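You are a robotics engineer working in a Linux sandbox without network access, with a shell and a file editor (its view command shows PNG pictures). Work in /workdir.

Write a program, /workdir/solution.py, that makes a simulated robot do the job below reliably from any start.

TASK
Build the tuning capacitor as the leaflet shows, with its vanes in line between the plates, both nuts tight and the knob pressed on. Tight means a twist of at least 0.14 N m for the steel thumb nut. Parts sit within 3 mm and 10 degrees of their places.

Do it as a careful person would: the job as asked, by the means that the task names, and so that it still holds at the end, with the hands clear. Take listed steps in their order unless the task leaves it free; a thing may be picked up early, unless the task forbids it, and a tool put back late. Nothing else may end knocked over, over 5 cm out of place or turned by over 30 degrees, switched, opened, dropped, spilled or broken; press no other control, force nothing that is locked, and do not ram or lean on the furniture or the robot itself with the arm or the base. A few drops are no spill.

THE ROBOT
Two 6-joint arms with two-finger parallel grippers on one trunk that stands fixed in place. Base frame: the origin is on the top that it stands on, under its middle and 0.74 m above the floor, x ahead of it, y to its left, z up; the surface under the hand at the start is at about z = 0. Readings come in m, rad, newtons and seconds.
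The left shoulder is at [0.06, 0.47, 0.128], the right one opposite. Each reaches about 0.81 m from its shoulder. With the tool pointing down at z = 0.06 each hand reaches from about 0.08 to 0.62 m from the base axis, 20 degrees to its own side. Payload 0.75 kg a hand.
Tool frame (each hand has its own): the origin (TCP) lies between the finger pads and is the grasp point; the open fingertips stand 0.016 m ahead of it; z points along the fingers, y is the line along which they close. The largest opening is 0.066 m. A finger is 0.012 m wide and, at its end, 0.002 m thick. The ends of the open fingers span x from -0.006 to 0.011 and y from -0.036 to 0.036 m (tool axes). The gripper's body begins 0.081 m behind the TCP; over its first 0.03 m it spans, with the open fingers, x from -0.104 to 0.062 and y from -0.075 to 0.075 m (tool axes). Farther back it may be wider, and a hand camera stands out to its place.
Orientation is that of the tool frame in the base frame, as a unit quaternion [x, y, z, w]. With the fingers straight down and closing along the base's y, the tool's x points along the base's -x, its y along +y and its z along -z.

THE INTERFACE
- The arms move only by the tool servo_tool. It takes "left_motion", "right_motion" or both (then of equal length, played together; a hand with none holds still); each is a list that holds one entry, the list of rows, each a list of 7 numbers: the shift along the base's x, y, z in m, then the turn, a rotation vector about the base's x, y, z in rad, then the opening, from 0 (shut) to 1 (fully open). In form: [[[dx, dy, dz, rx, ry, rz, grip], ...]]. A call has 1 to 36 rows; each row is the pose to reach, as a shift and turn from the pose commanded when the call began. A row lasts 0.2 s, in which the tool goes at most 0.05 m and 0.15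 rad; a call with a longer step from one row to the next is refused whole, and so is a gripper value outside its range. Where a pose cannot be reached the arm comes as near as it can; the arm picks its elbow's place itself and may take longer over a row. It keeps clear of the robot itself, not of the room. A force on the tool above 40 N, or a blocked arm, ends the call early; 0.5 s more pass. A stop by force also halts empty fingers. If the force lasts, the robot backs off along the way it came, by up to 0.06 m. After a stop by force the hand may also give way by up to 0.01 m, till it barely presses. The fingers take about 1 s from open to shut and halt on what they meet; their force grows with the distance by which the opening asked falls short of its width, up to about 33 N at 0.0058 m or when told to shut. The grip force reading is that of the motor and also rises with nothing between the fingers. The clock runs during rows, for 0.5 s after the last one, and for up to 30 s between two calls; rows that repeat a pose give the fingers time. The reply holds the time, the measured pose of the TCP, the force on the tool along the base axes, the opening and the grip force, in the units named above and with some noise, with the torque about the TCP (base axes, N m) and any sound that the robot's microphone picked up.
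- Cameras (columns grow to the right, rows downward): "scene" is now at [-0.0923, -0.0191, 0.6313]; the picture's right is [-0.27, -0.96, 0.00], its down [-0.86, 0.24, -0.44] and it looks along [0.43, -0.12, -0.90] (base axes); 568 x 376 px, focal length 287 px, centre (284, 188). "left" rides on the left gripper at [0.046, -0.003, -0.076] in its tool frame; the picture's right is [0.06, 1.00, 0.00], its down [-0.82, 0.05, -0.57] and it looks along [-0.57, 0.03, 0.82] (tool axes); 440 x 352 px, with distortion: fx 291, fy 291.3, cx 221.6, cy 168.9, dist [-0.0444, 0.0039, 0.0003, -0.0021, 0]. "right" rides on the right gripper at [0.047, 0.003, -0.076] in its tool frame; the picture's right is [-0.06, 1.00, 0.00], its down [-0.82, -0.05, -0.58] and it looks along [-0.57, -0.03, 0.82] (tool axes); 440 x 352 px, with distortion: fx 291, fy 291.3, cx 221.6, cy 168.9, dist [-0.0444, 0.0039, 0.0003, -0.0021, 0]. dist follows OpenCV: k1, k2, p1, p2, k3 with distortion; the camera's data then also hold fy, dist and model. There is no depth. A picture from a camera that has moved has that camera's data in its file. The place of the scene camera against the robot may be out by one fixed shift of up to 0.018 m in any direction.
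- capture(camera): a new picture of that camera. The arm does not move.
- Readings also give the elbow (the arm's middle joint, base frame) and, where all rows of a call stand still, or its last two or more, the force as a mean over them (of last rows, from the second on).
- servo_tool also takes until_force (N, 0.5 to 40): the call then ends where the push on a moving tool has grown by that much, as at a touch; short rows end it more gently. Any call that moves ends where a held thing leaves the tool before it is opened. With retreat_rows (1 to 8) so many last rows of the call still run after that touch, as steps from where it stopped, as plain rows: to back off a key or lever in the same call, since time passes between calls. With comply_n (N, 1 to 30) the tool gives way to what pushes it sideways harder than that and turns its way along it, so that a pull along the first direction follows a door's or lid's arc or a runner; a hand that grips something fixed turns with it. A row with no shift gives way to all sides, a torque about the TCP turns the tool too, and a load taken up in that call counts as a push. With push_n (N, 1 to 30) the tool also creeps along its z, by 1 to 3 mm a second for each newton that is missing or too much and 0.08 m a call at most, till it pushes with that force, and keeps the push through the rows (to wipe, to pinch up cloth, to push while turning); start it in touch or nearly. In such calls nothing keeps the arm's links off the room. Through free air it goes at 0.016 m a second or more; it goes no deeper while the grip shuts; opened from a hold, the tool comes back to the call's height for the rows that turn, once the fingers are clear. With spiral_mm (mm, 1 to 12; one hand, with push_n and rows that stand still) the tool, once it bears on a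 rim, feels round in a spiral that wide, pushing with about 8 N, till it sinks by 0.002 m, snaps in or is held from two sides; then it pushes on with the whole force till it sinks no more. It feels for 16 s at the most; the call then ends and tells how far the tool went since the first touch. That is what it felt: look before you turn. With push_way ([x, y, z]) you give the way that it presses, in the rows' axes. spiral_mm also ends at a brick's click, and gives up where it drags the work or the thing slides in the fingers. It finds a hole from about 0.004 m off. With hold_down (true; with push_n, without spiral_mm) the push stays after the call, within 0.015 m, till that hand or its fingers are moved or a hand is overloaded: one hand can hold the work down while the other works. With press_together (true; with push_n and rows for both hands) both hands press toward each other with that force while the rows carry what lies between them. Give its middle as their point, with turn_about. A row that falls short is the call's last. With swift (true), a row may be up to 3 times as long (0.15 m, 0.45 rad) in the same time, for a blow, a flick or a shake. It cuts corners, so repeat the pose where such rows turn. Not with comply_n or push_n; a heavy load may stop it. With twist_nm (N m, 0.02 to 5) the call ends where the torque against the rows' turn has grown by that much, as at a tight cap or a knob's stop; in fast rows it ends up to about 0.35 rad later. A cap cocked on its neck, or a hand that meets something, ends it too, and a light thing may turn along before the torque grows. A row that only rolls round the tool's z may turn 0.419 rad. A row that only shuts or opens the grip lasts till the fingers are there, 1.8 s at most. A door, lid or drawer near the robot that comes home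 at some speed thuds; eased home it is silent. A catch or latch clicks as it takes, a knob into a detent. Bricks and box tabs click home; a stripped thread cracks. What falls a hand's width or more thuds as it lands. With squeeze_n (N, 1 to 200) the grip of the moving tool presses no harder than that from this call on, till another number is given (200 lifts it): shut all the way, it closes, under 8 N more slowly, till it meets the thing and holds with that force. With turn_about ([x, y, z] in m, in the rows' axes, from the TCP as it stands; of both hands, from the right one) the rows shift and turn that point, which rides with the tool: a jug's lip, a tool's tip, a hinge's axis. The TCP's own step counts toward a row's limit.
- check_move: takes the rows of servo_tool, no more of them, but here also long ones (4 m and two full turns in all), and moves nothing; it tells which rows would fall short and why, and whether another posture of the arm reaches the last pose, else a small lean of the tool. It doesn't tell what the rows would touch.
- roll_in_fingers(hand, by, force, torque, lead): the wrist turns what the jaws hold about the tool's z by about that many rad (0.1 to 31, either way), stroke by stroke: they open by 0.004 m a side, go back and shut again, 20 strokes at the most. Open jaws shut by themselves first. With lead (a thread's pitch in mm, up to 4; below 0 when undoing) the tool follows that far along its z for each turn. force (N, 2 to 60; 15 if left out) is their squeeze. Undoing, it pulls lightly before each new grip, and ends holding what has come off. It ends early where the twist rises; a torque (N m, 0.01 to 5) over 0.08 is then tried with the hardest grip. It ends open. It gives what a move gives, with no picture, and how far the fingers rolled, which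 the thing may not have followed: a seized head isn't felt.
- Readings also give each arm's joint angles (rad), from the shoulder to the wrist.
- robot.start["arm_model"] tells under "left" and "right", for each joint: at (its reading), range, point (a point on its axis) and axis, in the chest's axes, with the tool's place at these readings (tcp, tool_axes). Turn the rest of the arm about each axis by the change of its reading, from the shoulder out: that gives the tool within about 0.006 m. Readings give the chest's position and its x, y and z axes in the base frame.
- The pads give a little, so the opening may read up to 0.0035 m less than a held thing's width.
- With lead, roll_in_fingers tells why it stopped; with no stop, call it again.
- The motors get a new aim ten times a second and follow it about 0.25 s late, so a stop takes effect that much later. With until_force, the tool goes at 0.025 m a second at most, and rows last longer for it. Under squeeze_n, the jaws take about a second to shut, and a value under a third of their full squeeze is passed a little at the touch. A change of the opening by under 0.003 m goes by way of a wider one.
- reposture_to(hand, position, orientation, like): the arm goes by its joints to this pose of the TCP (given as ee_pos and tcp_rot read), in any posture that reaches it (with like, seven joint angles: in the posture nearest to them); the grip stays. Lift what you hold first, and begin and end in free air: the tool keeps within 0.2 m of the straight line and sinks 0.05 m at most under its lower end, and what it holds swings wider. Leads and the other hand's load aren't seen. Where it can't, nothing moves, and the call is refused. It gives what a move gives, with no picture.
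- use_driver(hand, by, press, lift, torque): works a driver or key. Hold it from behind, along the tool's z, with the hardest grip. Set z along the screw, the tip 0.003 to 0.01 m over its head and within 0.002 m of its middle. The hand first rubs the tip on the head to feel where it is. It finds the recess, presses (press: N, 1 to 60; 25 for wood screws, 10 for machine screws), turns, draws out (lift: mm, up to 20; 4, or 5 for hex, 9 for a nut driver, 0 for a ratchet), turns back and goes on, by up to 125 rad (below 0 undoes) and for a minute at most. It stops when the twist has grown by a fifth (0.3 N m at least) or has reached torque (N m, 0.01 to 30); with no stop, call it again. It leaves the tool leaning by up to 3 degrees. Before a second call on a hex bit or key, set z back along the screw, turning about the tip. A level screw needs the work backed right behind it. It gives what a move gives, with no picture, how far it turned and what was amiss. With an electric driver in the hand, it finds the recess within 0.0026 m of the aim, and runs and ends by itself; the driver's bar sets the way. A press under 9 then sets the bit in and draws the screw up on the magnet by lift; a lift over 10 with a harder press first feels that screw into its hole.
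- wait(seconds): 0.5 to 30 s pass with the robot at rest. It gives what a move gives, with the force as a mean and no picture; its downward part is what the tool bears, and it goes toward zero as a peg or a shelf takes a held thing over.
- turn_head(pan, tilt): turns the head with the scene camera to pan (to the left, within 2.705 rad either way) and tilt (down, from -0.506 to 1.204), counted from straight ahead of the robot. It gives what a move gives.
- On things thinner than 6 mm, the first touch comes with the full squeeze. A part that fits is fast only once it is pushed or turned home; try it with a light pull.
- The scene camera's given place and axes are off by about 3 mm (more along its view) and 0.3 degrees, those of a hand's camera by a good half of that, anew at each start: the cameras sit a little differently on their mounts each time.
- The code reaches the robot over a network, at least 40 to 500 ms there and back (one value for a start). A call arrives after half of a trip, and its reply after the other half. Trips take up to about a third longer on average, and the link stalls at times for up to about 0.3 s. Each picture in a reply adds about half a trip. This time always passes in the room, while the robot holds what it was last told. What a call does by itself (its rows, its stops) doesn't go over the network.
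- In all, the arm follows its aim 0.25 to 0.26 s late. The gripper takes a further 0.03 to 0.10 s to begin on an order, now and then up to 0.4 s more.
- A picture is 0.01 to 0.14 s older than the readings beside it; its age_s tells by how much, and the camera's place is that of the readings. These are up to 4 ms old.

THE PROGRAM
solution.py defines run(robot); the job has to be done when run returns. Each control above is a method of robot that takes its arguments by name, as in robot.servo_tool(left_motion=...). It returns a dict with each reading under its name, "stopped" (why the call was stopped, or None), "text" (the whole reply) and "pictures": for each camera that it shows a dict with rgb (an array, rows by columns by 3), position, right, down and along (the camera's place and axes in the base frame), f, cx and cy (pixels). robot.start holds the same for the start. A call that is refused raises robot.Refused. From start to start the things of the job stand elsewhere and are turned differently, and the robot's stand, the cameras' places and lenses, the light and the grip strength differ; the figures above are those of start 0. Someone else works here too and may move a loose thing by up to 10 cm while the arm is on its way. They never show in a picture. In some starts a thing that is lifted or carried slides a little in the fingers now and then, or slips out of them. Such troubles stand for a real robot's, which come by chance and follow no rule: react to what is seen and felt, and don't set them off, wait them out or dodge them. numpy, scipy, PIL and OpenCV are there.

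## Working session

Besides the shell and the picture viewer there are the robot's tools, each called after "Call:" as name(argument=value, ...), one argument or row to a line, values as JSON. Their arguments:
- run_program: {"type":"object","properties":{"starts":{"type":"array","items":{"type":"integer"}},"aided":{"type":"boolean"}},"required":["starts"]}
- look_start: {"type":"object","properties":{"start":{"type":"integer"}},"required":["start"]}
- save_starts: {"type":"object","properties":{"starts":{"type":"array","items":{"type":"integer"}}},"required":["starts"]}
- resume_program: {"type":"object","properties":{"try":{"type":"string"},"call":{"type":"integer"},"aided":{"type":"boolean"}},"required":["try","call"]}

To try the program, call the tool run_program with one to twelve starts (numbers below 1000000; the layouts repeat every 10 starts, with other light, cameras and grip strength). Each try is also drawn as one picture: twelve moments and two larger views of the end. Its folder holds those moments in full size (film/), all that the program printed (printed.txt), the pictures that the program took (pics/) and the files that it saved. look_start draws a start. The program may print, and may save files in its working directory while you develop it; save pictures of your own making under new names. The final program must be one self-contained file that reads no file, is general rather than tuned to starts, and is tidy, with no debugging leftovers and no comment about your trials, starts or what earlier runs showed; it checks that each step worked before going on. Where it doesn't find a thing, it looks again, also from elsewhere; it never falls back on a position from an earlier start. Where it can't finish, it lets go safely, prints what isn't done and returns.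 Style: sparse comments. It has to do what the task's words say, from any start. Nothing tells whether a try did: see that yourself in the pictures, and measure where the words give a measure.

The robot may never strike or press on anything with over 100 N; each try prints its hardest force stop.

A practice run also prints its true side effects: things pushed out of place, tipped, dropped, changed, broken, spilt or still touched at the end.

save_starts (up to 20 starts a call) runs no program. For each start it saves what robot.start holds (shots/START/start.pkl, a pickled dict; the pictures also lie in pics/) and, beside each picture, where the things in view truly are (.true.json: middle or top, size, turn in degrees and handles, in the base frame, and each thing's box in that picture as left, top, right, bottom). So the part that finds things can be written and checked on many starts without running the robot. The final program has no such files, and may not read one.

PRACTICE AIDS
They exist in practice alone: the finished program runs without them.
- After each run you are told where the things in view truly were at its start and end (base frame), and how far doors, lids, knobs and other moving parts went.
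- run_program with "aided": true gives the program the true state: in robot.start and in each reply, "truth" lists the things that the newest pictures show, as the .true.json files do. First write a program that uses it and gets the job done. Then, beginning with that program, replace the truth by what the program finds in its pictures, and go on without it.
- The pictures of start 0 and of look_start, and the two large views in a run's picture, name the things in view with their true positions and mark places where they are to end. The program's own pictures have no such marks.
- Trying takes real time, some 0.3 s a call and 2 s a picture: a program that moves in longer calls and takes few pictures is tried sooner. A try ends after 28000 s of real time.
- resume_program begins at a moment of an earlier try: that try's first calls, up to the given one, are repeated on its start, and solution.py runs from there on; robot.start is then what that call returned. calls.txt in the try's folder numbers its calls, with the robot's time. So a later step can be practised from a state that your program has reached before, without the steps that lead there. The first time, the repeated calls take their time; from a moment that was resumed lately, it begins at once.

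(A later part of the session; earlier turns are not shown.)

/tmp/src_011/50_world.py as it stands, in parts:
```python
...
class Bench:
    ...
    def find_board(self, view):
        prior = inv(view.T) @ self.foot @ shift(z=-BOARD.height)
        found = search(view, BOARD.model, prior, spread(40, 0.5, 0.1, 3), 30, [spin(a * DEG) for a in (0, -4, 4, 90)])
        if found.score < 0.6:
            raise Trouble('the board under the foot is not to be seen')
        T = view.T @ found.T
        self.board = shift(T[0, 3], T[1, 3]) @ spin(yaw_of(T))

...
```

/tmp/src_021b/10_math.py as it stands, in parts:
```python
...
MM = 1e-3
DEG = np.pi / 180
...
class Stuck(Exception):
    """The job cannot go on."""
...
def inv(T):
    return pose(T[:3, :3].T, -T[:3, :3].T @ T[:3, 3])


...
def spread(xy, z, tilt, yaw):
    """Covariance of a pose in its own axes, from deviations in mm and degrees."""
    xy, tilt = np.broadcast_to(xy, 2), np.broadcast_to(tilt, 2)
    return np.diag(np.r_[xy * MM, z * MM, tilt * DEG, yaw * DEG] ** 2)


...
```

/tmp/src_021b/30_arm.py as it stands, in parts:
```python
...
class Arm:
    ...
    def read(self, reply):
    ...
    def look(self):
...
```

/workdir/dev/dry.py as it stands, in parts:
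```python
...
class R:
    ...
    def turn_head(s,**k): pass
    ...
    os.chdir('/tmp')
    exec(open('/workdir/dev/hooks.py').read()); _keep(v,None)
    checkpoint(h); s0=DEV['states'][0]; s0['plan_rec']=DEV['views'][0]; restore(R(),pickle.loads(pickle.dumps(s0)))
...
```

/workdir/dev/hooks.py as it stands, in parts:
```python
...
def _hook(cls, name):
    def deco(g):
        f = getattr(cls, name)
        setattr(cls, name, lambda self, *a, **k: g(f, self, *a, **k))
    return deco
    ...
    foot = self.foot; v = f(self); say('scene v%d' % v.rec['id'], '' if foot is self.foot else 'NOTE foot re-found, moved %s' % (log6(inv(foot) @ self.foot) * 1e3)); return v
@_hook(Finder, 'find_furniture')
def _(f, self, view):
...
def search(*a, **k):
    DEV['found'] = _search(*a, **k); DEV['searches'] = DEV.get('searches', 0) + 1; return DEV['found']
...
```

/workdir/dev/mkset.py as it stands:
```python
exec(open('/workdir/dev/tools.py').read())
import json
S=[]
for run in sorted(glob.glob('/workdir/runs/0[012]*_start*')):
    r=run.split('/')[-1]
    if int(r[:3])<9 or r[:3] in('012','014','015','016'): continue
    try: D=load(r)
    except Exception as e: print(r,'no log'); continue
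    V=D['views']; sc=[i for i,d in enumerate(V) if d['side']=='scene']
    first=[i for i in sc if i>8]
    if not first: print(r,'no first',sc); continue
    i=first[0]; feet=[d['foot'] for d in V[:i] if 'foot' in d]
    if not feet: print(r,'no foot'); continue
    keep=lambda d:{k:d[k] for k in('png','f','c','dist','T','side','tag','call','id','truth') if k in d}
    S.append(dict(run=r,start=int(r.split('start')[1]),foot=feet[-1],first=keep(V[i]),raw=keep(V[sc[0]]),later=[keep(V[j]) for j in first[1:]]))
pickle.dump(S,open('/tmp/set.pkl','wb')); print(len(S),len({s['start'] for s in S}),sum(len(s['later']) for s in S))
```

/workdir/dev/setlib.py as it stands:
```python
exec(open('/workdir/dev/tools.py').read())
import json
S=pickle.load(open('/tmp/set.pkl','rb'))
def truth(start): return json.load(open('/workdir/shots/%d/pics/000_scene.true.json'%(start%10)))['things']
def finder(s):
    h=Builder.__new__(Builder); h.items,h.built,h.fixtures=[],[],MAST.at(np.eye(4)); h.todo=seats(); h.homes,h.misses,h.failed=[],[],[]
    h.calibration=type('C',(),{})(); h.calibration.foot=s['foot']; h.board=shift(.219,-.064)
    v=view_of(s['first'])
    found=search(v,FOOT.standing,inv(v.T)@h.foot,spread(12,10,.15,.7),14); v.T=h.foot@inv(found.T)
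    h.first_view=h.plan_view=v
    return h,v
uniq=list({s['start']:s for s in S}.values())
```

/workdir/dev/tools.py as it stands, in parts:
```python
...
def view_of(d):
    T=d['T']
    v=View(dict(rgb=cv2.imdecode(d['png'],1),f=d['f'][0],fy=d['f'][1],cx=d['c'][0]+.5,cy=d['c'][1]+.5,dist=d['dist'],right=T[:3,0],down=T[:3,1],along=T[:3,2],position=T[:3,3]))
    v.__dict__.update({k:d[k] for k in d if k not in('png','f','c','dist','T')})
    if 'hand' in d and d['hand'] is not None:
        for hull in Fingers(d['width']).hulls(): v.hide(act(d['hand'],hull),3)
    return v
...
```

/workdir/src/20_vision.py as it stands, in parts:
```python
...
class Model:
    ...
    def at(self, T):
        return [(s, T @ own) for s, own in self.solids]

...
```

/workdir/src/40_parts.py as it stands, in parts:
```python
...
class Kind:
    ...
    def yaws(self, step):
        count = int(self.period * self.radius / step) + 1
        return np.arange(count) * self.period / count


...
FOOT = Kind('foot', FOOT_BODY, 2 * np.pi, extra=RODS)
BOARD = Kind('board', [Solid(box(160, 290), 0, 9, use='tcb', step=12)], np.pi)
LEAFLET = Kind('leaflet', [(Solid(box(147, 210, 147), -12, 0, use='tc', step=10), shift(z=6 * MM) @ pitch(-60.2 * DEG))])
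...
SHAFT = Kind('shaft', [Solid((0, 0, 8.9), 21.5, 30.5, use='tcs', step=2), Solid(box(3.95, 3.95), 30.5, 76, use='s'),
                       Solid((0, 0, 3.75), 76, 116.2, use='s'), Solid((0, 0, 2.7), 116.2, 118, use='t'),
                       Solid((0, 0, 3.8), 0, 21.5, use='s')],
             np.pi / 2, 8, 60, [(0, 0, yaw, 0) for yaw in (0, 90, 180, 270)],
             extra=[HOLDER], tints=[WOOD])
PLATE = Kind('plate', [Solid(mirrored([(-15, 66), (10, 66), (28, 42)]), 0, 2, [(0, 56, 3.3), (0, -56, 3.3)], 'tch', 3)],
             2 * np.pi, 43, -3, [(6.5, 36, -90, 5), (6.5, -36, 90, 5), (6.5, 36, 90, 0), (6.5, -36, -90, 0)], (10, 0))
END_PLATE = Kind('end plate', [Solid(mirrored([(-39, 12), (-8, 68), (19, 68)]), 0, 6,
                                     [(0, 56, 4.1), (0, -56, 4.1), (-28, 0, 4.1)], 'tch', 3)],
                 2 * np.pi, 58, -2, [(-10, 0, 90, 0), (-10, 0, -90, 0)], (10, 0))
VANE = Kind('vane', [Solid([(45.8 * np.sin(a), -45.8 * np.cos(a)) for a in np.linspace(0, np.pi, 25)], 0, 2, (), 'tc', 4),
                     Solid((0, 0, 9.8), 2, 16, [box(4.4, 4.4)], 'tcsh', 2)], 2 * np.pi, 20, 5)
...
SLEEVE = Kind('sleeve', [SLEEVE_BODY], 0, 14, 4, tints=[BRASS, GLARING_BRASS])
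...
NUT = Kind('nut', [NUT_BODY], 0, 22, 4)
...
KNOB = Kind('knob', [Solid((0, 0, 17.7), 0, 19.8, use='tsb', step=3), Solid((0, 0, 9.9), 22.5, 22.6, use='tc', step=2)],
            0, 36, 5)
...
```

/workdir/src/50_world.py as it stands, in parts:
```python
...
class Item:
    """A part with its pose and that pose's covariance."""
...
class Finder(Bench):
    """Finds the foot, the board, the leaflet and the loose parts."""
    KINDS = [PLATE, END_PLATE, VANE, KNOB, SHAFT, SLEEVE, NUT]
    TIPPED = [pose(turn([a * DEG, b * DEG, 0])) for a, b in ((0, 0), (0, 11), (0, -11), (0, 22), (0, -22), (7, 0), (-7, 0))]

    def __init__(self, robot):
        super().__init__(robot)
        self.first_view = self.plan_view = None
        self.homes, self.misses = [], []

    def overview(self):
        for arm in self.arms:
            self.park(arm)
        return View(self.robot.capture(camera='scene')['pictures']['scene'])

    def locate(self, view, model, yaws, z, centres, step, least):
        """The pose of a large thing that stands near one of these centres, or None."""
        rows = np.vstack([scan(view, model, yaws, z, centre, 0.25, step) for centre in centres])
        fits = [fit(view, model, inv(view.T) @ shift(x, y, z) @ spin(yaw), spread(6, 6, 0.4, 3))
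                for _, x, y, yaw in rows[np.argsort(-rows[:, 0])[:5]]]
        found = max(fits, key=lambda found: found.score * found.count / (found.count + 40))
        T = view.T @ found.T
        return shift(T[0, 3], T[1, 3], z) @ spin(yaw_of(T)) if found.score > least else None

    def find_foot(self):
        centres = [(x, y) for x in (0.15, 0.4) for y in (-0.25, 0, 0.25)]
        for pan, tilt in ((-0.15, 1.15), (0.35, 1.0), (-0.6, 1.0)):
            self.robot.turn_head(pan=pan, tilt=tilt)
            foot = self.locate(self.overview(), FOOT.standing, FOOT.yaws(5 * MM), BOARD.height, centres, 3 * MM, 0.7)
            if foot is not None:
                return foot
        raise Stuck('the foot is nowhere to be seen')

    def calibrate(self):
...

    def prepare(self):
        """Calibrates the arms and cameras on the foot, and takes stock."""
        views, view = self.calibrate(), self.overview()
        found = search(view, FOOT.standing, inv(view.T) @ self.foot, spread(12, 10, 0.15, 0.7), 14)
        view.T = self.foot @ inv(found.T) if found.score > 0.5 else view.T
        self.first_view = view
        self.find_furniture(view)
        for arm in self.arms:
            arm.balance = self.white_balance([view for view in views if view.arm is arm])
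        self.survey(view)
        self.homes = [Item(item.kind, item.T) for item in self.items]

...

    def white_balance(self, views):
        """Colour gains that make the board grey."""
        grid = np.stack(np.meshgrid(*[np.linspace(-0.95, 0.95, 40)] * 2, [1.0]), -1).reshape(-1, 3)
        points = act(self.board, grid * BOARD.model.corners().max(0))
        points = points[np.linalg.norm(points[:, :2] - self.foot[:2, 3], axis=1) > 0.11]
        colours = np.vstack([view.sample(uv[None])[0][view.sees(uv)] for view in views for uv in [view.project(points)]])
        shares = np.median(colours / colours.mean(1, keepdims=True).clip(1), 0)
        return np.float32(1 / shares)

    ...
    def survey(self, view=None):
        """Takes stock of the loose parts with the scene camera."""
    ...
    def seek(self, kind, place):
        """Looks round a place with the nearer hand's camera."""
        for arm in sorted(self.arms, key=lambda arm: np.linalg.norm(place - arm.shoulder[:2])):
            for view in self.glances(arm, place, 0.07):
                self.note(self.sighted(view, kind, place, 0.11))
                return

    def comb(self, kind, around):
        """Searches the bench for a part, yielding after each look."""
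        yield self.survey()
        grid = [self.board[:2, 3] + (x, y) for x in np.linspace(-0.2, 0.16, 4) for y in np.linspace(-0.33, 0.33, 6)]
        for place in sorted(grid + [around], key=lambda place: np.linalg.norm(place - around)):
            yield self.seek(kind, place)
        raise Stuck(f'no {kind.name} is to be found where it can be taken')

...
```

```bash
cd /workdir; cat > /tmp/sub.py <<'E'
def sub(f,a,b):
    s=open(f).read(); assert s.count(a)==1,(f,a,s.count(a))
    open(f,'w').write(s.replace(a,b))
E
python3 - <<'E'
exec(open('/tmp/sub.py').read())
f='src/50_world.py'
sub(f,'''    KINDS = [PLATE, END_PLATE, VANE, KNOB, SHAFT, SLEEVE, NUT]
''','''    KINDS = [PLATE, END_PLATE, VANE, KNOB, SHAFT, SLEEVE, NUT]
    GAZES = [(-0.15, 1.15), (-0.05, 1.1), (-0.25, 1.2), (0.35, 1.0), (-0.6, 1.0)]
''')
sub(f,'''    def locate(self, view''','''    def overviews(self):
        """Pictures of the scene camera, each with the head turned elsewhere."""
        for pan, tilt in self.GAZES:
            self.robot.turn_head(pan=pan, tilt=tilt)
            yield self.overview()

    def locate(self, view''')
sub(f,'''        for pan, tilt in ((-0.15, 1.15), (0.35, 1.0), (-0.6, 1.0)):
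            self.robot.turn_head(pan=pan, tilt=tilt)
            foot = self.locate(self.overview(), FOOT.standing,''','''        for view in self.overviews():
            foot = self.locate(view, FOOT.standing,''')
s=open(f).read()
a=s.index('    def prepare(self):'); b=s.index('    def white_balance(')
s=s[:a]+'''    def find_board(self):
        """Calibrates the scene camera on the foot and finds the board under it; returns the picture."""
        for view in self.overviews():
            found = search(view, FOOT.standing, inv(view.T) @ self.foot, spread(12, 10, 0.15, 0.7), 14)
            if found.score > 0.5:
                view.T = self.foot @ inv(found.T)
                self.board = self.locate(view, BOARD.model, BOARD.yaws(4 * MM), 0.0, [self.foot[:2, 3]], 3 * MM, 0.6)
                if self.board is not None:
                    return view
        raise Stuck('the board under the foot is not to be seen')

    def find_leaflet(self, view):
        behind = [self.board[:2, 3] + (0.27, y) for y in (-0.12, 0.12)]
        leaflet = self.locate(view, LEAFLET.model, np.arange(-20, 21) * DEG, 0.0, behind, 4 * MM, 0.55)
        if leaflet is not None:
            self.fixtures += LEAFLET.model.at(leaflet)

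    def prepare(self):
        """Calibrates the arms and cameras on the foot, and takes stock."""
        views = self.calibrate()
        self.first_view = self.find_board()
        self.find_leaflet(self.first_view)
        for arm in self.arms:
            arm.balance = self.white_balance([view for view in views if view.arm is arm])
        self.survey(self.first_view)
        self.homes = [Item(item.kind, item.T) for item in self.items]

'''+s[b:]
open(f,'w').write(s)
sub(f,'''        """Searches the bench for a part, yielding after each look."""
        yield self.survey()
        grid = [self.board[:2, 3] + (x, y) for x in np.linspace(-0.2, 0.16, 4) for y in np.linspace(-0.33, 0.33, 6)]
        for place in sorted(grid + [around], key=lambda place: np.linalg.norm(place - around)):
            yield self.seek(kind, place)
''','''        """Searches the bench for a part, yielding after each look; a second round fills the first one's gaps."""
        for xs, ys in ((np.linspace(-0.2, 0.16, 4), np.linspace(-0.33, 0.33, 6)),
                       (np.linspace(-0.26, 0.22, 5), np.linspace(-0.264, 0.264, 5))):
            yield self.survey()
            grid = [self.board[:2, 3] + (x, y) for x in xs for y in ys]
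            for place in sorted(grid + [around], key=lambda place: np.linalg.norm(place - around)):
                yield self.seek(kind, place)
''')
sub('dev/hooks.py',"@_hook(Finder, 'find_furniture')","@_hook(Finder, 'find_leaflet')")
E
cat > /tmp/b3.py <<'E'
exec(open('/workdir/dev/setlib.py').read())
import time,collections
for s in uniq:
    h,v=finder(s); v=view_of(s['raw']); v0=view_of(s['first']); v0.T=v.T
    h.overviews=lambda:[v0]
    e=search(v0, FOOT.standing, inv(v0.T) @ h.foot, spread(12, 10, 0.15, 0.7), 14)
    h.first_view=v=h.find_board(); h.find_leaflet(v); h.survey(v)
    c=collections.Counter(i.kind.name for i in h.items)
    print(s['start'],'eye %.2f'%e.score,'board',(inv(h.foot)@h.board)[:2,3]*1e3,'leaflet',[T[:2,3]*1e3 for _,T in h.fixtures[3:]],[c[k.name] for k in h.KINDS])
E
python3 /tmp/b3.py
```

```text
20 eye 0.90 board [27.35 -0.02] leaflet [array([440.97, -36.75])] [4, 1, 3, 1, 1, 8, 2]
21 eye 0.91 board [27.38  0.14] leaflet [array([420.73, -28.1 ])] [4, 1, 3, 1, 1, 8, 2]
22 eye 0.90 board [29.09  0.53] leaflet [array([ 450.  , -102.22])] [4, 1, 3, 1, 1, 8, 2]
23 eye 0.92 board [27.71 -0.03] leaflet [array([454.75, -57.96])] [4, 1, 3, 1, 1, 8, 2]
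24 eye 0.91 board [27.68  0.17] leaflet [array([416.25, -47.77])] [4, 1, 3, 1, 1, 8, 2]
25 eye 0.86 board [31.06  0.25] leaflet [array([ 465.07, -109.8 ])] [4, 1, 3, 1, 1, 8, 2]
26 eye 0.89 board [27.51 -0.3 ] leaflet [array([453.46, -14.  ])] [4, 1, 3, 1, 1, 8, 2]
27 eye 0.88 board [27.86 -0.65] leaflet [array([449.58, -76.58])] [4, 1, 3, 1, 1, 8, 2]
28 eye 0.90 board [27.18  0.7 ] leaflet [array([411.21, -83.7 ])] [4, 1, 3, 1, 1, 8, 2]
29 eye 0.89 board [27.66 -0.29] leaflet [array([446.94, -51.1 ])] [4, 1, 3, 1, 1, 8, 2]
30 eye 0.92 board [28.81  0.66] leaflet [array([441.91, -34.82])] [4, 1, 3, 1, 1, 8, 2]
31 eye 0.93 board [27.16 -0.42] leaflet [array([421.94, -29.72])] [4, 1, 3, 1, 1, 8, 3]
32 eye 0.90 board [27.82 -0.58] leaflet [array([ 451.9 , -106.92])] [4, 1, 3, 1, 1, 8, 2]
33 eye 0.93 board [27.75  0.54] leaflet [array([447.92, -56.86])] [4, 1, 3, 1, 1, 8, 2]
34 eye 0.91 board [27.49 -0.65] leaflet [array([416.52, -52.72])] [4, 1, 3, 1, 1, 8, 2]
35 eye 0.91 board [27.55 -0.77] leaflet [array([ 461.75, -113.87])] [4, 1, 3, 1, 1, 8, 2]
36 eye 0.97 board [27.52  0.04] leaflet [array([451.23, -14.71])] [4, 1, 3, 1, 1, 8, 3]
37 eye 0.90 board [27.77  0.07] leaflet [array([430.43, -80.11])] [4, 1, 3, 1, 1, 8, 2]
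38 eye 0.90 board [27.7  -0.67] leaflet [array([410.31, -85.55])] [4, 1, 3, 1, 1, 8, 2]
39 eye 0.91 board [27.45 -0.22] leaflet [array([446.94, -50.47])] [4, 1, 3, 1, 1, 8, 2]
40 eye 0.93 board [26.81  0.03] leaflet [array([443.6 , -37.04])] [4, 1, 3, 1, 1, 8, 3]
41 eye 0.90 board [28.03 -0.19] leaflet [array([421.86, -29.08])] [4, 1, 3, 1, 1, 8, 2]
44 eye 0.93 board [30.55  0.3 ] leaflet [array([414.83, -47.85])] [4, 1, 3, 1, 1, 8, 2]
46 eye 0.92 board [27.65 -0.01] leaflet [array([453.22, -14.44])] [4, 1, 3, 1, 1, 8, 2]
50 eye 0.91 board [26.91  0.14] leaflet [array([450.11, -35.13])] [4, 1, 3, 1, 1, 8, 2]
51 eye 0.93 board [27.45 -0.58] leaflet [array([426.32, -31.06])] [4, 1, 3, 1, 2, 7, 2]
52 eye 0.90 board [26.76 -0.1 ] leaflet [array([ 449.7 , -102.49])] [4, 1, 3, 1, 1, 8, 2]
53 eye 0.92 board [30.94  0.05] leaflet [array([449.17, -58.19])] [4, 1, 3, 1, 1, 8, 2]
54 eye 0.90 board [27.44 -0.11] leaflet [array([416.95, -50.01])] [4, 1, 3, 1, 1, 8, 2]
55 eye 0.87 board [26.87  0.21] leaflet [array([ 466.17, -110.93])] [4, 1, 3, 1, 1, 8, 2]
56 eye 0.93 board [26.96  0.07] leaflet [array([451.67, -14.44])] [4, 1, 3, 1, 1, 8, 2]
57 eye 0.91 board [27.5   0.02] leaflet [array([426.53, -81.2 ])] [4, 1, 3, 1, 1, 8, 2]
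58 eye 0.93 board [28.04 -0.19] leaflet [array([411.69, -85.99])] [4, 1, 3, 1, 1, 8, 2]
59 eye 0.90 board [27.25 -0.34] leaflet [array([450.11, -52.9 ])] [4, 1, 3, 1, 1, 8, 2]
63 eye 0.93 board [27.16  0.16] leaflet [array([446.55, -56.49])] [4, 1, 3, 1, 1, 8, 2]
65 eye 0.92 board [27.48  0.59] leaflet [array([ 458.9 , -111.26])] [4, 1, 3, 1, 1, 8, 2]
```

```bash
cd /workdir; cat dev/events.py; python3 dev/events.py 021 50 51 52 54 55 | cut -c1-170 | head -150
```

```text
"""python3 dev/events.py 011 [starts] -> unusual events of a run"""
import sys, re, glob, numpy as np
run = sys.argv[1]
for f in sorted(glob.glob('/workdir/runs/%s_start*/printed.txt' % run), key=lambda f: int(re.findall(r'start(\d+)', f)[0])):
    s = re.findall(r'start(\d+)', f)[0]
    if len(sys.argv) > 2 and s not in sys.argv[2:]: continue
    print('==', s); step = ''; n = 0
    for l in open(f):
        l = l.rstrip(); out = None
        nums = lambda t: np.array([float(x) for x in re.findall(r'-?\d+\.?\d*(?:e-?\d+)?', t)])
        if 'STEP' in l: step = l.split('STEP')[1].strip(); n = 0
        elif ' held v' in l:
            by = nums(re.findall(r'by \[(.*?)\]', l)[0]); sc = float(l.split(' held ')[1].split()[1])
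            if np.abs(by[:3]).max() > 2.5 or np.abs(by[3:]).max() > 80 or sc < 0.42: out = l.split(' at ')[0] + ' by ' + str(by.round())
        elif 'approach' in l:
            if l.endswith('None'): out = l
            else:
                a = nums(re.findall(r'\[(.*?)\]', l)[1]); b = nums(re.findall(r'array\(\[(.*?)\]', l)[0])
                if np.linalg.norm(a[:2] - b[:2]) > 12 or 'lying' in l: out = re.sub(r'np.float\d+|array', '', l)
        elif 'refine' in l and float(l.split('refine ')[1].split()[1]) < 0.5: out = l[:60]
        elif ' jaws ' in l and float(l.split('jaws ')[1].split()[0]) < 5: out = l
        elif '!!' in l and 'torque grew' not in l or 'RELAY' in l or 'NOTE' in l: out = l
        elif not l.startswith(('[', ' ', '--', 'real')) and l: out = l
        if out:
            n += 1
            if n <= 6: print('  %-9s' % step, re.sub(r' +', ' ', out)[:135])
== 50
            aside 0.003
  0 shaft   [52 122s] NOTE INJECT drop shaft [ 338.98 -200.15 152.24]
  0 shaft   [53 124s] !! servo_tool None ['heard: thud']
  0 shaft   [54 125s] jaws 0.0 force 16.8
  0 shaft   the shaft slipped out of the fingers
  0 shaft   [59 133s] NOTE seek shaft [ 339.16 -199.37]
  0 shaft   [69 177s] approach v22 right [ 284.66 -150.41 8.95] ('lying shaft', (0.93), ([ 280.28, -155.05, 22.97]), 141)
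  17 nut    [985 1712s] NOTE tighten 0.215 friction 0.065 twist 0.270
  18 nut    [1008 1743s] jaws 0.0 force 17.4
  18 nut    [1008 1743s] NOTE grasp failed
  18 nut    [1031 1779s] RELAY right nut lean 20
  18 nut    [1152 2046s] NOTE tighten 0.21166666666666667 friction 0.045 twist 0.310
  19 knob   [1194 2106s] !! servo_tool None ['heard: snap']
  20 line   [1204 2117s] NOTE VANES v314 0.97 n64 -1.0
  20 line   BUILT
== 51
            aside 0.01
  0 shaft   [51 114s] NOTE INJECT drop shaft [ 317.71 -189.33 152.36]
  0 shaft   [52 115s] !! servo_tool None ['heard: thud']
  0 shaft   [53 117s] jaws 0.0 force 19.9
  0 shaft   the shaft slipped out of the fingers
  0 shaft   [58 124s] NOTE seek shaft [ 316.65 -187.5 ]
  0 shaft   [71 174s] approach v23 right [ 259.14 -233.4 11.53] ('lying shaft', (0.6), ([ 259.17, -234.73, 9.47]), -141)
  6 vane    [417 753s] refine v123 0.01 n96 [ 182.91 -301.28 8.71] 
  6 vane    [417 753s] NOTE grasp failed
  15 sleeve [809 1242s] approach v237 right [ 400.92 -328.61 0. ] ('lying sleeve', (0.82), ([ 396.52, -326.35, -0.39]), -173)
  15 sleeve [822 1258s] RELAY right lying sleeve lean 0
  15 sleeve [839 1294s] approach v243 right [ 290.75 -220.1 9. ] ('lying sleeve', (0.98), ([ 286.84, -216.4 , 8.12]), -16)
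  15 sleeve [852 1311s] RELAY right lying sleeve lean -22
  17 nut    [1068 1686s] NOTE tighten 0.21 friction 0.060 twist 0.250
  18 nut    [1206 1956s] NOTE tighten 0.2333333333333333 friction 0.060 twist 0.320
  19 knob   [1247 2008s] !! servo_tool None ['heard: snap']
  20 line   [1257 2018s] NOTE VANES v319 1.00 n63 -0.5
  20 line   BUILT
== 52
            aside 0.003
  0 shaft   [51 118s] NOTE INJECT drop shaft [ 326.9 -195.6 150.11]
  0 shaft   [52 120s] !! servo_tool None ['heard: thud']
  0 shaft   [53 121s] jaws 0.0 force 17.7
  0 shaft   the shaft slipped out of the fingers
  0 shaft   [58 128s] NOTE seek shaft [ 325.28 -193.74]
  0 shaft   [68 174s] approach v22 right [ 344.36 -287.93 8.23] ('lying shaft', (0.85), ([ 342.37, -285.67, 10.04]), -26)
  4 sleeve  [276 464s] NOTE regrip [ -0.43 0.14 2.52 -8.69 -4.88 3141.57]
  15 sleeve [742 1086s] held v217 0.40 w12.7 by [-0. -0. -0. -1. 2. 0.]
  17 nut    [910 1392s] NOTE tighten 0.19666666666666668 friction 0.050 twist 0.280
  17 nut    [925 1414s] NOTE tighten 0.24333333333333332 friction 0.050 twist 0.300
  18 nut    [1048 1664s] NOTE tighten 0.22999999999999998 friction 0.060 twist 0.310
  19 knob   [1090 1721s] !! servo_tool None ['heard: snap']
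  20 line   [1100 1732s] NOTE VANES v281 0.98 n64 -0.4
  20 line   BUILT
== 54
            aside 0.003
  0 shaft   [53 115s] NOTE INJECT drop shaft [ 325.78 -195.65 151.54]
  0 shaft   [54 116s] !! servo_tool None ['heard: thud']
  0 shaft   [55 117s] jaws 0.1 force 15.6
  0 shaft   the shaft slipped out of the fingers
  0 shaft   [60 124s] NOTE seek shaft [ 326.2 -194.61]
  0 shaft   [70 168s] approach v22 right [ 267.44 -150.27 9.16] ('lying shaft', (1.06), ([ 266.88, -151.02, 8.96]), 102)
  8 sleeve  [457 693s] !! servo_tool stopped in row 10 (right hand): the held thing left the tool; the commanded pose is now the measured one []
  8 sleeve  the sleeve slipped out of the fingers
  8 sleeve  [461 703s] NOTE seek sleeve [ 182.31 -438.31]
  11 sleeve [590 884s] approach v177 right [ 44.2 -217.34 0. ] ('lying sleeve', (0.86), ([ 42.13, -217.27, -0.59]), 0)
  11 sleeve [601 897s] RELAY right lying sleeve lean -22
  17 nut    [972 1505s] NOTE tighten 0.2266666666666667 friction 0.050 twist 0.280
  18 nut    [1103 1775s] NOTE tighten 0.16666666666666666 friction 0.060 twist 0.030
  18 nut    [1124 1802s] NOTE tighten 0.13 friction 0.060 twist 0.040
  18 nut    [1147 1830s] NOTE tighten 0.16666666666666666 friction 0.060 twist 0.310
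  18 nut    [1168 1855s] NOTE tighten 0.15666666666666668 friction 0.060 twist 0.070
  18 nut    [1196 1889s] NOTE tighten 0.12 friction 0.060 twist 0.030
  18 nut    [1226 1926s] NOTE tighten 0.16000000000000003 friction 0.060 twist 0.090
  19 knob   [1337 2066s] !! servo_tool stopped in row 8 (right hand): the held thing left the tool; the commanded pose is now the measured one []
  19 knob   the knob slipped out of the fingers
  19 knob   [1341 2074s] NOTE seek knob [ 90.54 -121.54]
  19 knob   [1377 2118s] !! servo_tool None ['heard: snap']
  20 line   [1387 2128s] NOTE VANES v316 0.98 n64 -0.2
  20 line   BUILT
== 55
            aside 0.006
  0 shaft   [52 130s] NOTE INJECT drop shaft [ 329.3 -185.54 153.08]
  0 shaft   [53 132s] !! servo_tool None ['heard: thud']
  0 shaft   [54 133s] jaws 0.0 force 22.2
  0 shaft   the shaft slipped out of the fingers
  0 shaft   [59 141s] NOTE seek shaft [ 329.71 -184.22]
  0 shaft   [69 188s] approach v22 right [ 409.12 -247.84 5.93] ('lying shaft', (0.79), ([ 406.35, -246.06, 5.38]), -14)
  4 sleeve  [285 557s] approach v83 right [ 299.77 -214.63 9. ] None
  15 sleeve [768 1310s] approach v221 right [ 46.27 -269.45 0. ] ('lying sleeve', (0.87), ([ 45.96, -267.83, -0.61]), -1)
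  15 sleeve [781 1329s] RELAY right lying sleeve lean -22
  17 nut    [1000 1737s] NOTE tighten 0.2333333333333333 friction 0.040 twist 0.360
  18 nut    [1115 1971s] NOTE tighten 0.21 friction 0.040 twist 0.260
  19 knob   [1156 2039s] !! servo_tool None ['heard: snap']
  20 line   [1166 2052s] NOTE VANES v297 0.98 n64 -0.1
  20 line   BUILT
```

```bash
cd /workdir; python3 dev/events.py 021 56 57 58 59 65 | grep -v " shaft  " | cut -c1-150 | head -90; grep -n "tighten" runs/021_start54/printed.txt | cut -c1-120; awk '/STEP 18/,/STEP 19/' runs/021_start54/printed.txt | grep -E "jaws|INSPECT|bear|tighten" | tail -64 | cut -c1-130
```

```text
== 56
            aside 0.01
  15 sleeve [723 1256s] approach v216 right [ 403.91 -238.65 0. ] ('lying sleeve', (0.82), ([ 401.02, -241.31, -7.8 ]), 177)
  15 sleeve [735 1274s] RELAY right lying sleeve lean -22
  17 nut    [946 1710s] NOTE tighten 0.21 friction 0.050 twist 0.300
  17 nut    [952 1718s] cal v261 True 0.95 n89 cost 2.0 top moved [ 0.14 -1.39 -0.05] NOTE foot by [ 0.12 -1.38 -0.01 0.01 0.01 1.84]
  18 nut    [1066 1992s] NOTE tighten 0.22333333333333336 friction 0.060 twist 0.320
  19 knob   [1108 2057s] !! servo_tool None ['heard: snap']
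  20 line   [1118 2071s] NOTE VANES v290 0.95 n63 -1.6
  20 line   BUILT
== 57
            aside 0.003
  3 sleeve  [276 535s] cal v78 True 0.80 n110 cost 10.0 top moved [-0.72 0.66 0. ] NOTE foot by [-1.22 0.11 0.08 0.01 0.19 3.1 ]
  10 vane   [567 900s] refine v165 0.01 n95 [ 268.07 -301.19 9.89] 
  10 vane   [567 900s] NOTE grasp failed
  14 sleeve [745 1159s] approach v217 right [399.04 -38.92 0. ] ('lying sleeve', (0.77), ([399.36, -35.65, -0.33]), -168)
  14 sleeve [760 1179s] RELAY right lying sleeve lean -22
  14 sleeve [795 1250s] held v227 0.39 w12.8 by [-0. -0. 0. -1. -0. -0.]
  14 sleeve [801 1257s] held v229 0.40 w12.8 by [-0. 0. 0. 0. 0. -0.]
  17 nut    [1011 1610s] NOTE tighten 0.21333333333333335 friction 0.040 twist 0.290
  18 nut    [1136 1848s] NOTE tighten 0.22666666666666666 friction 0.040 twist 0.290
  19 knob   [1175 1900s] !! servo_tool None ['heard: snap']
  20 line   [1185 1910s] NOTE VANES v303 1.00 n63 -3.0
  20 line   BUILT
== 58
            aside 0.006
  5 plate   [298 478s] !! servo_tool stopped in row 8 (left hand): the held thing left the tool; the commanded pose is now the measured one []
  5 plate   the plate slipped out of the fingers
  5 plate   [302 485s] NOTE seek plate [179.83 181.19]
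  5 plate   [312 523s] approach v94 left [263.82 178.59 19.51] ('plate', (0.99), ([252.42, 146.36, 17.32]), 0)
  17 nut    [936 1427s] NOTE tighten 0.2366666666666667 friction 0.040 twist 0.340
  18 nut    [1060 1685s] NOTE tighten 0.21333333333333335 friction 0.050 twist 0.290
  19 knob   [1100 1739s] !! servo_tool None ['heard: snap']
  20 line   [1110 1751s] NOTE VANES v288 0.98 n64 -0.7
  20 line   BUILT
== 59
            aside 0.0
  1 plate   [106 222s] approach v33 right [330.74 -62.65 22.06] None
  7 sleeve  [378 585s] refine v119 0.00 n70 [ 299.6 -232.8 8.02] 
  7 sleeve  [378 585s] NOTE grasp failed
  15 sleeve [707 1038s] NOTE seek sleeve [187.18 -63.26]
  15 sleeve [710 1056s] NOTE seek sleeve [ 132.96 -129.15]
  15 sleeve [713 1059s] NOTE seek sleeve [132.96 2.85]
  15 sleeve [717 1066s] NOTE seek sleeve [ 252.96 -129.15]
  15 sleeve [721 1073s] NOTE seek sleeve [252.96 2.85]
  15 sleeve [725 1081s] NOTE seek sleeve [ 12.96 -129.15]
  17 nut    [911 1406s] NOTE tighten 0.22 friction 0.040 twist 0.260
  18 nut    [1030 1652s] NOTE tighten 0.036666666666666674 friction 0.060 twist 0.100
  18 nut    [1050 1678s] NOTE tighten 0.21333333333333335 friction 0.060 twist 0.300
  19 knob   [1088 1729s] !! servo_tool None ['heard: snap']
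  20 line   [1098 1739s] NOTE VANES v293 1.00 n63 -0.4
  20 line   BUILT
== 65
            aside 0.006
  15 sleeve [728 1041s] approach v215 right [ 46.51 -269.63 0. ] ('lying sleeve', (0.91), ([ 45.93, -267.29, -0.7 ]), -1)
  15 sleeve [742 1058s] RELAY right lying sleeve lean -22
  17 nut    [964 1436s] NOTE tighten 0.21 friction 0.040 twist 0.310
  18 nut    [1090 1672s] NOTE tighten 0.22999999999999998 friction 0.040 twist 0.320
  19 knob   [1127 1722s] !! servo_tool None ['heard: snap']
  20 line   [1137 1734s] NOTE VANES v290 1.00 n64 0.2
  20 line   BUILT
727:[972 1505s]   NOTE tighten 0.2266666666666667 friction 0.050 twist 0.280
850:[1103 1775s]   NOTE tighten 0.16666666666666666 friction 0.060 twist 0.030
874:[1124 1802s]   NOTE tighten 0.13 friction 0.060 twist 0.040
899:[1147 1830s]   NOTE tighten 0.16666666666666666 friction 0.060 twist 0.310
922:[1168 1855s]   NOTE tighten 0.15666666666666668 friction 0.060 twist 0.070
954:[1196 1889s]   NOTE tighten 0.12 friction 0.060 twist 0.030
987:[1226 1926s]   NOTE tighten 0.16000000000000003 friction 0.060 twist 0.090
1020:[1256 1963s]   NOTE tighten 0.16 friction 0.060 twist 0.260
1053:[1290 2004s]   NOTE tighten 0.16666666666666666 friction 0.060 twist 0.190
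1077:[1312 2031s]   NOTE tighten 0.20666666666666667 friction 0.060 twist 0.240
[1149 1832s]    jaws 31.2 force 0.1
[1151 1834s]   INSPECT v288 0.76 n63 [ 0.55  0.5   2.14  2.39 12.79  0.01]
[1154 1838s]    jaws 20.5 force 20.1
[1155 1839s]    bear 3 z 132.5 F [1.4 4.6 4.6]
[1157 1842s]    bear 3 z 132.4 F [0.6 2.2 1.6]
[1168 1855s]   NOTE tighten 0.15666666666666668 friction 0.060 twist 0.070
[1169 1857s]    bear 0 z 132.4 F [1.6 0.3 0.1]
[1170 1858s]    jaws 30.9 force 0.0
[1172 1859s]   INSPECT v289 0.54 n59 [ 0.57  0.28  2.82 -4.52 16.92  0.01]
[1175 1863s]    jaws 20.8 force 20.2
[1176 1865s]    bear 3 z 133.3 F [-1.1 -2.   0.5]
[1178 1868s]    bear 0 z 133.4 F [ 0.7  1.  -1.2]
[1179 1869s]    jaws 30.7 force 0.2
[1181 1870s]   INSPECT v290 0.76 n63 [ 0.6   0.32  2.35 -0.33 21.13  0.  ]
[1183 1873s]    jaws 20.4 force 19.8
[1184 1875s]    bear 3 z 133.4 F [-1.8 -1.3  1.9]
[1186 1877s]    bear 3 z 133.4 F [2.7 3.2 3.6]
[1196 1889s]   NOTE tighten 0.12 friction 0.060 twist 0.030
[1197 1891s]    bear 0 z 133.2 F [2.3 3.2 1. ]
[1198 1892s]    jaws 31.2 force 0.0
[1200 1893s]   INSPECT v291 0.44 n56 [ 0.26  0.32  4.32 -0.17 15.78  0.  ]
[1205 1900s]    jaws 20.2 force 20.3
[1206 1901s]    bear 10 z 133.0 F [-2.6 -5.5  7.4]
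[1208 1904s]    bear 0 z 131.0 F [-1.3 -1.9 -2.4]
[1209 1905s]    jaws 30.6 force 0.1
[1211 1906s]   INSPECT v292 0.68 n63 [ 0.68  0.15  1.95 -6.29 24.74  0.01]
[1212 1908s]    jaws 20.3 force 20.1
[1213 1910s]    bear 3 z 131.5 F [-0.2  3.5  2.8]
[1215 1913s]    bear 3 z 131.4 F [1.6 3.  3.1]
[1226 1926s]   NOTE tighten 0.16000000000000003 friction 0.060 twist 0.090
[1227 1928s]    bear 0 z 131.2 F [-0.2 -2.2  0.9]
[1228 1928s]    jaws 30.7 force 0.0
[1230 1930s]   INSPECT v293 0.55 n57 [ 0.38  0.17  3.34 10.3  19.47  0.  ]
[1233 1934s]    jaws 20.6 force 20.2
[1234 1935s]    bear 10 z 134.2 F [ 0.8  1.8 11.8]
[1236 1938s]    bear 0 z 132.5 F [1.8 6.2 1.3]
[1237 1939s]    jaws 30.7 force 0.0
[1239 1941s]   INSPECT v294 0.46 n63 [ 0.51  0.13  2.28  8.43 17.87  0.  ]
[1242 1945s]    jaws 20.8 force 20.2
[1243 1947s]    bear 3 z 131.2 F [-0.9 -0.3  4.7]
[1245 1950s]    bear 3 z 131.2 F [2.4 5.2 6.9]
[1256 1963s]   NOTE tighten 0.16 friction 0.060 twist 0.260
[1257 1964s]    bear 0 z 131.3 F [-1.4 -3.1 -1. ]
[1258 1965s]    jaws 30.9 force 0.1
[1260 1967s]   INSPECT v295 0.49 n54 [ 0.3   0.25  4.    2.39 19.08  0.01]
[1265 1973s]    jaws 20.7 force 20.1
[1266 1975s]    bear 10 z 133.4 F [-0.4 -1.3 10.3]
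[1268 1978s]    bear 0 z 130.4 F [ 2.4  2.7 -0.4]
[1269 1979s]    jaws 30.5 force 0.0
[1271 1980s]   INSPECT v296 0.76 n63 [ 0.74  0.28  2.12 -4.76 28.49  0.02]
[1276 1986s]    jaws 20.9 force 20.1
[1277 1988s]    bear 3 z 131.1 F [-1.5 -3.3  0.9]
[1279 1991s]    bear 3 z 131.1 F [1.1 1.6 0.3]
[1290 2004s]   NOTE tighten 0.16666666666666666 friction 0.060 twist 0.190
[1291 2005s]    bear 0 z 131.2 F [3.1 5.8 1. ]
[1292 2006s]    jaws 31.6 force 0.0
[1294 2008s]   INSPECT v297 0.75 n63 [ 0.8  -0.    2.17  2.81 25.16  0.  ]
[1297 2012s]    jaws 21.1 force 20.7
[1298 2014s]    bear 4 z 131.3 F [0.2 2.7 3. ]
[1300 2017s]    bear 4 z 131.2 F [0.3 5.1 5.5]
[1312 2031s]   NOTE tighten 0.20666666666666667 friction 0.060 twist 0.240
[1313 2033s]    bear 0 z 131.2 F [0.9 3.3 0.1]
[1314 2034s]    jaws 30.4 force 0.1
[1318 2038s]   INSPECT v298 0.97 n63 [-0.14  0.23  0.18  4.28  5.89 -0.  ]
```

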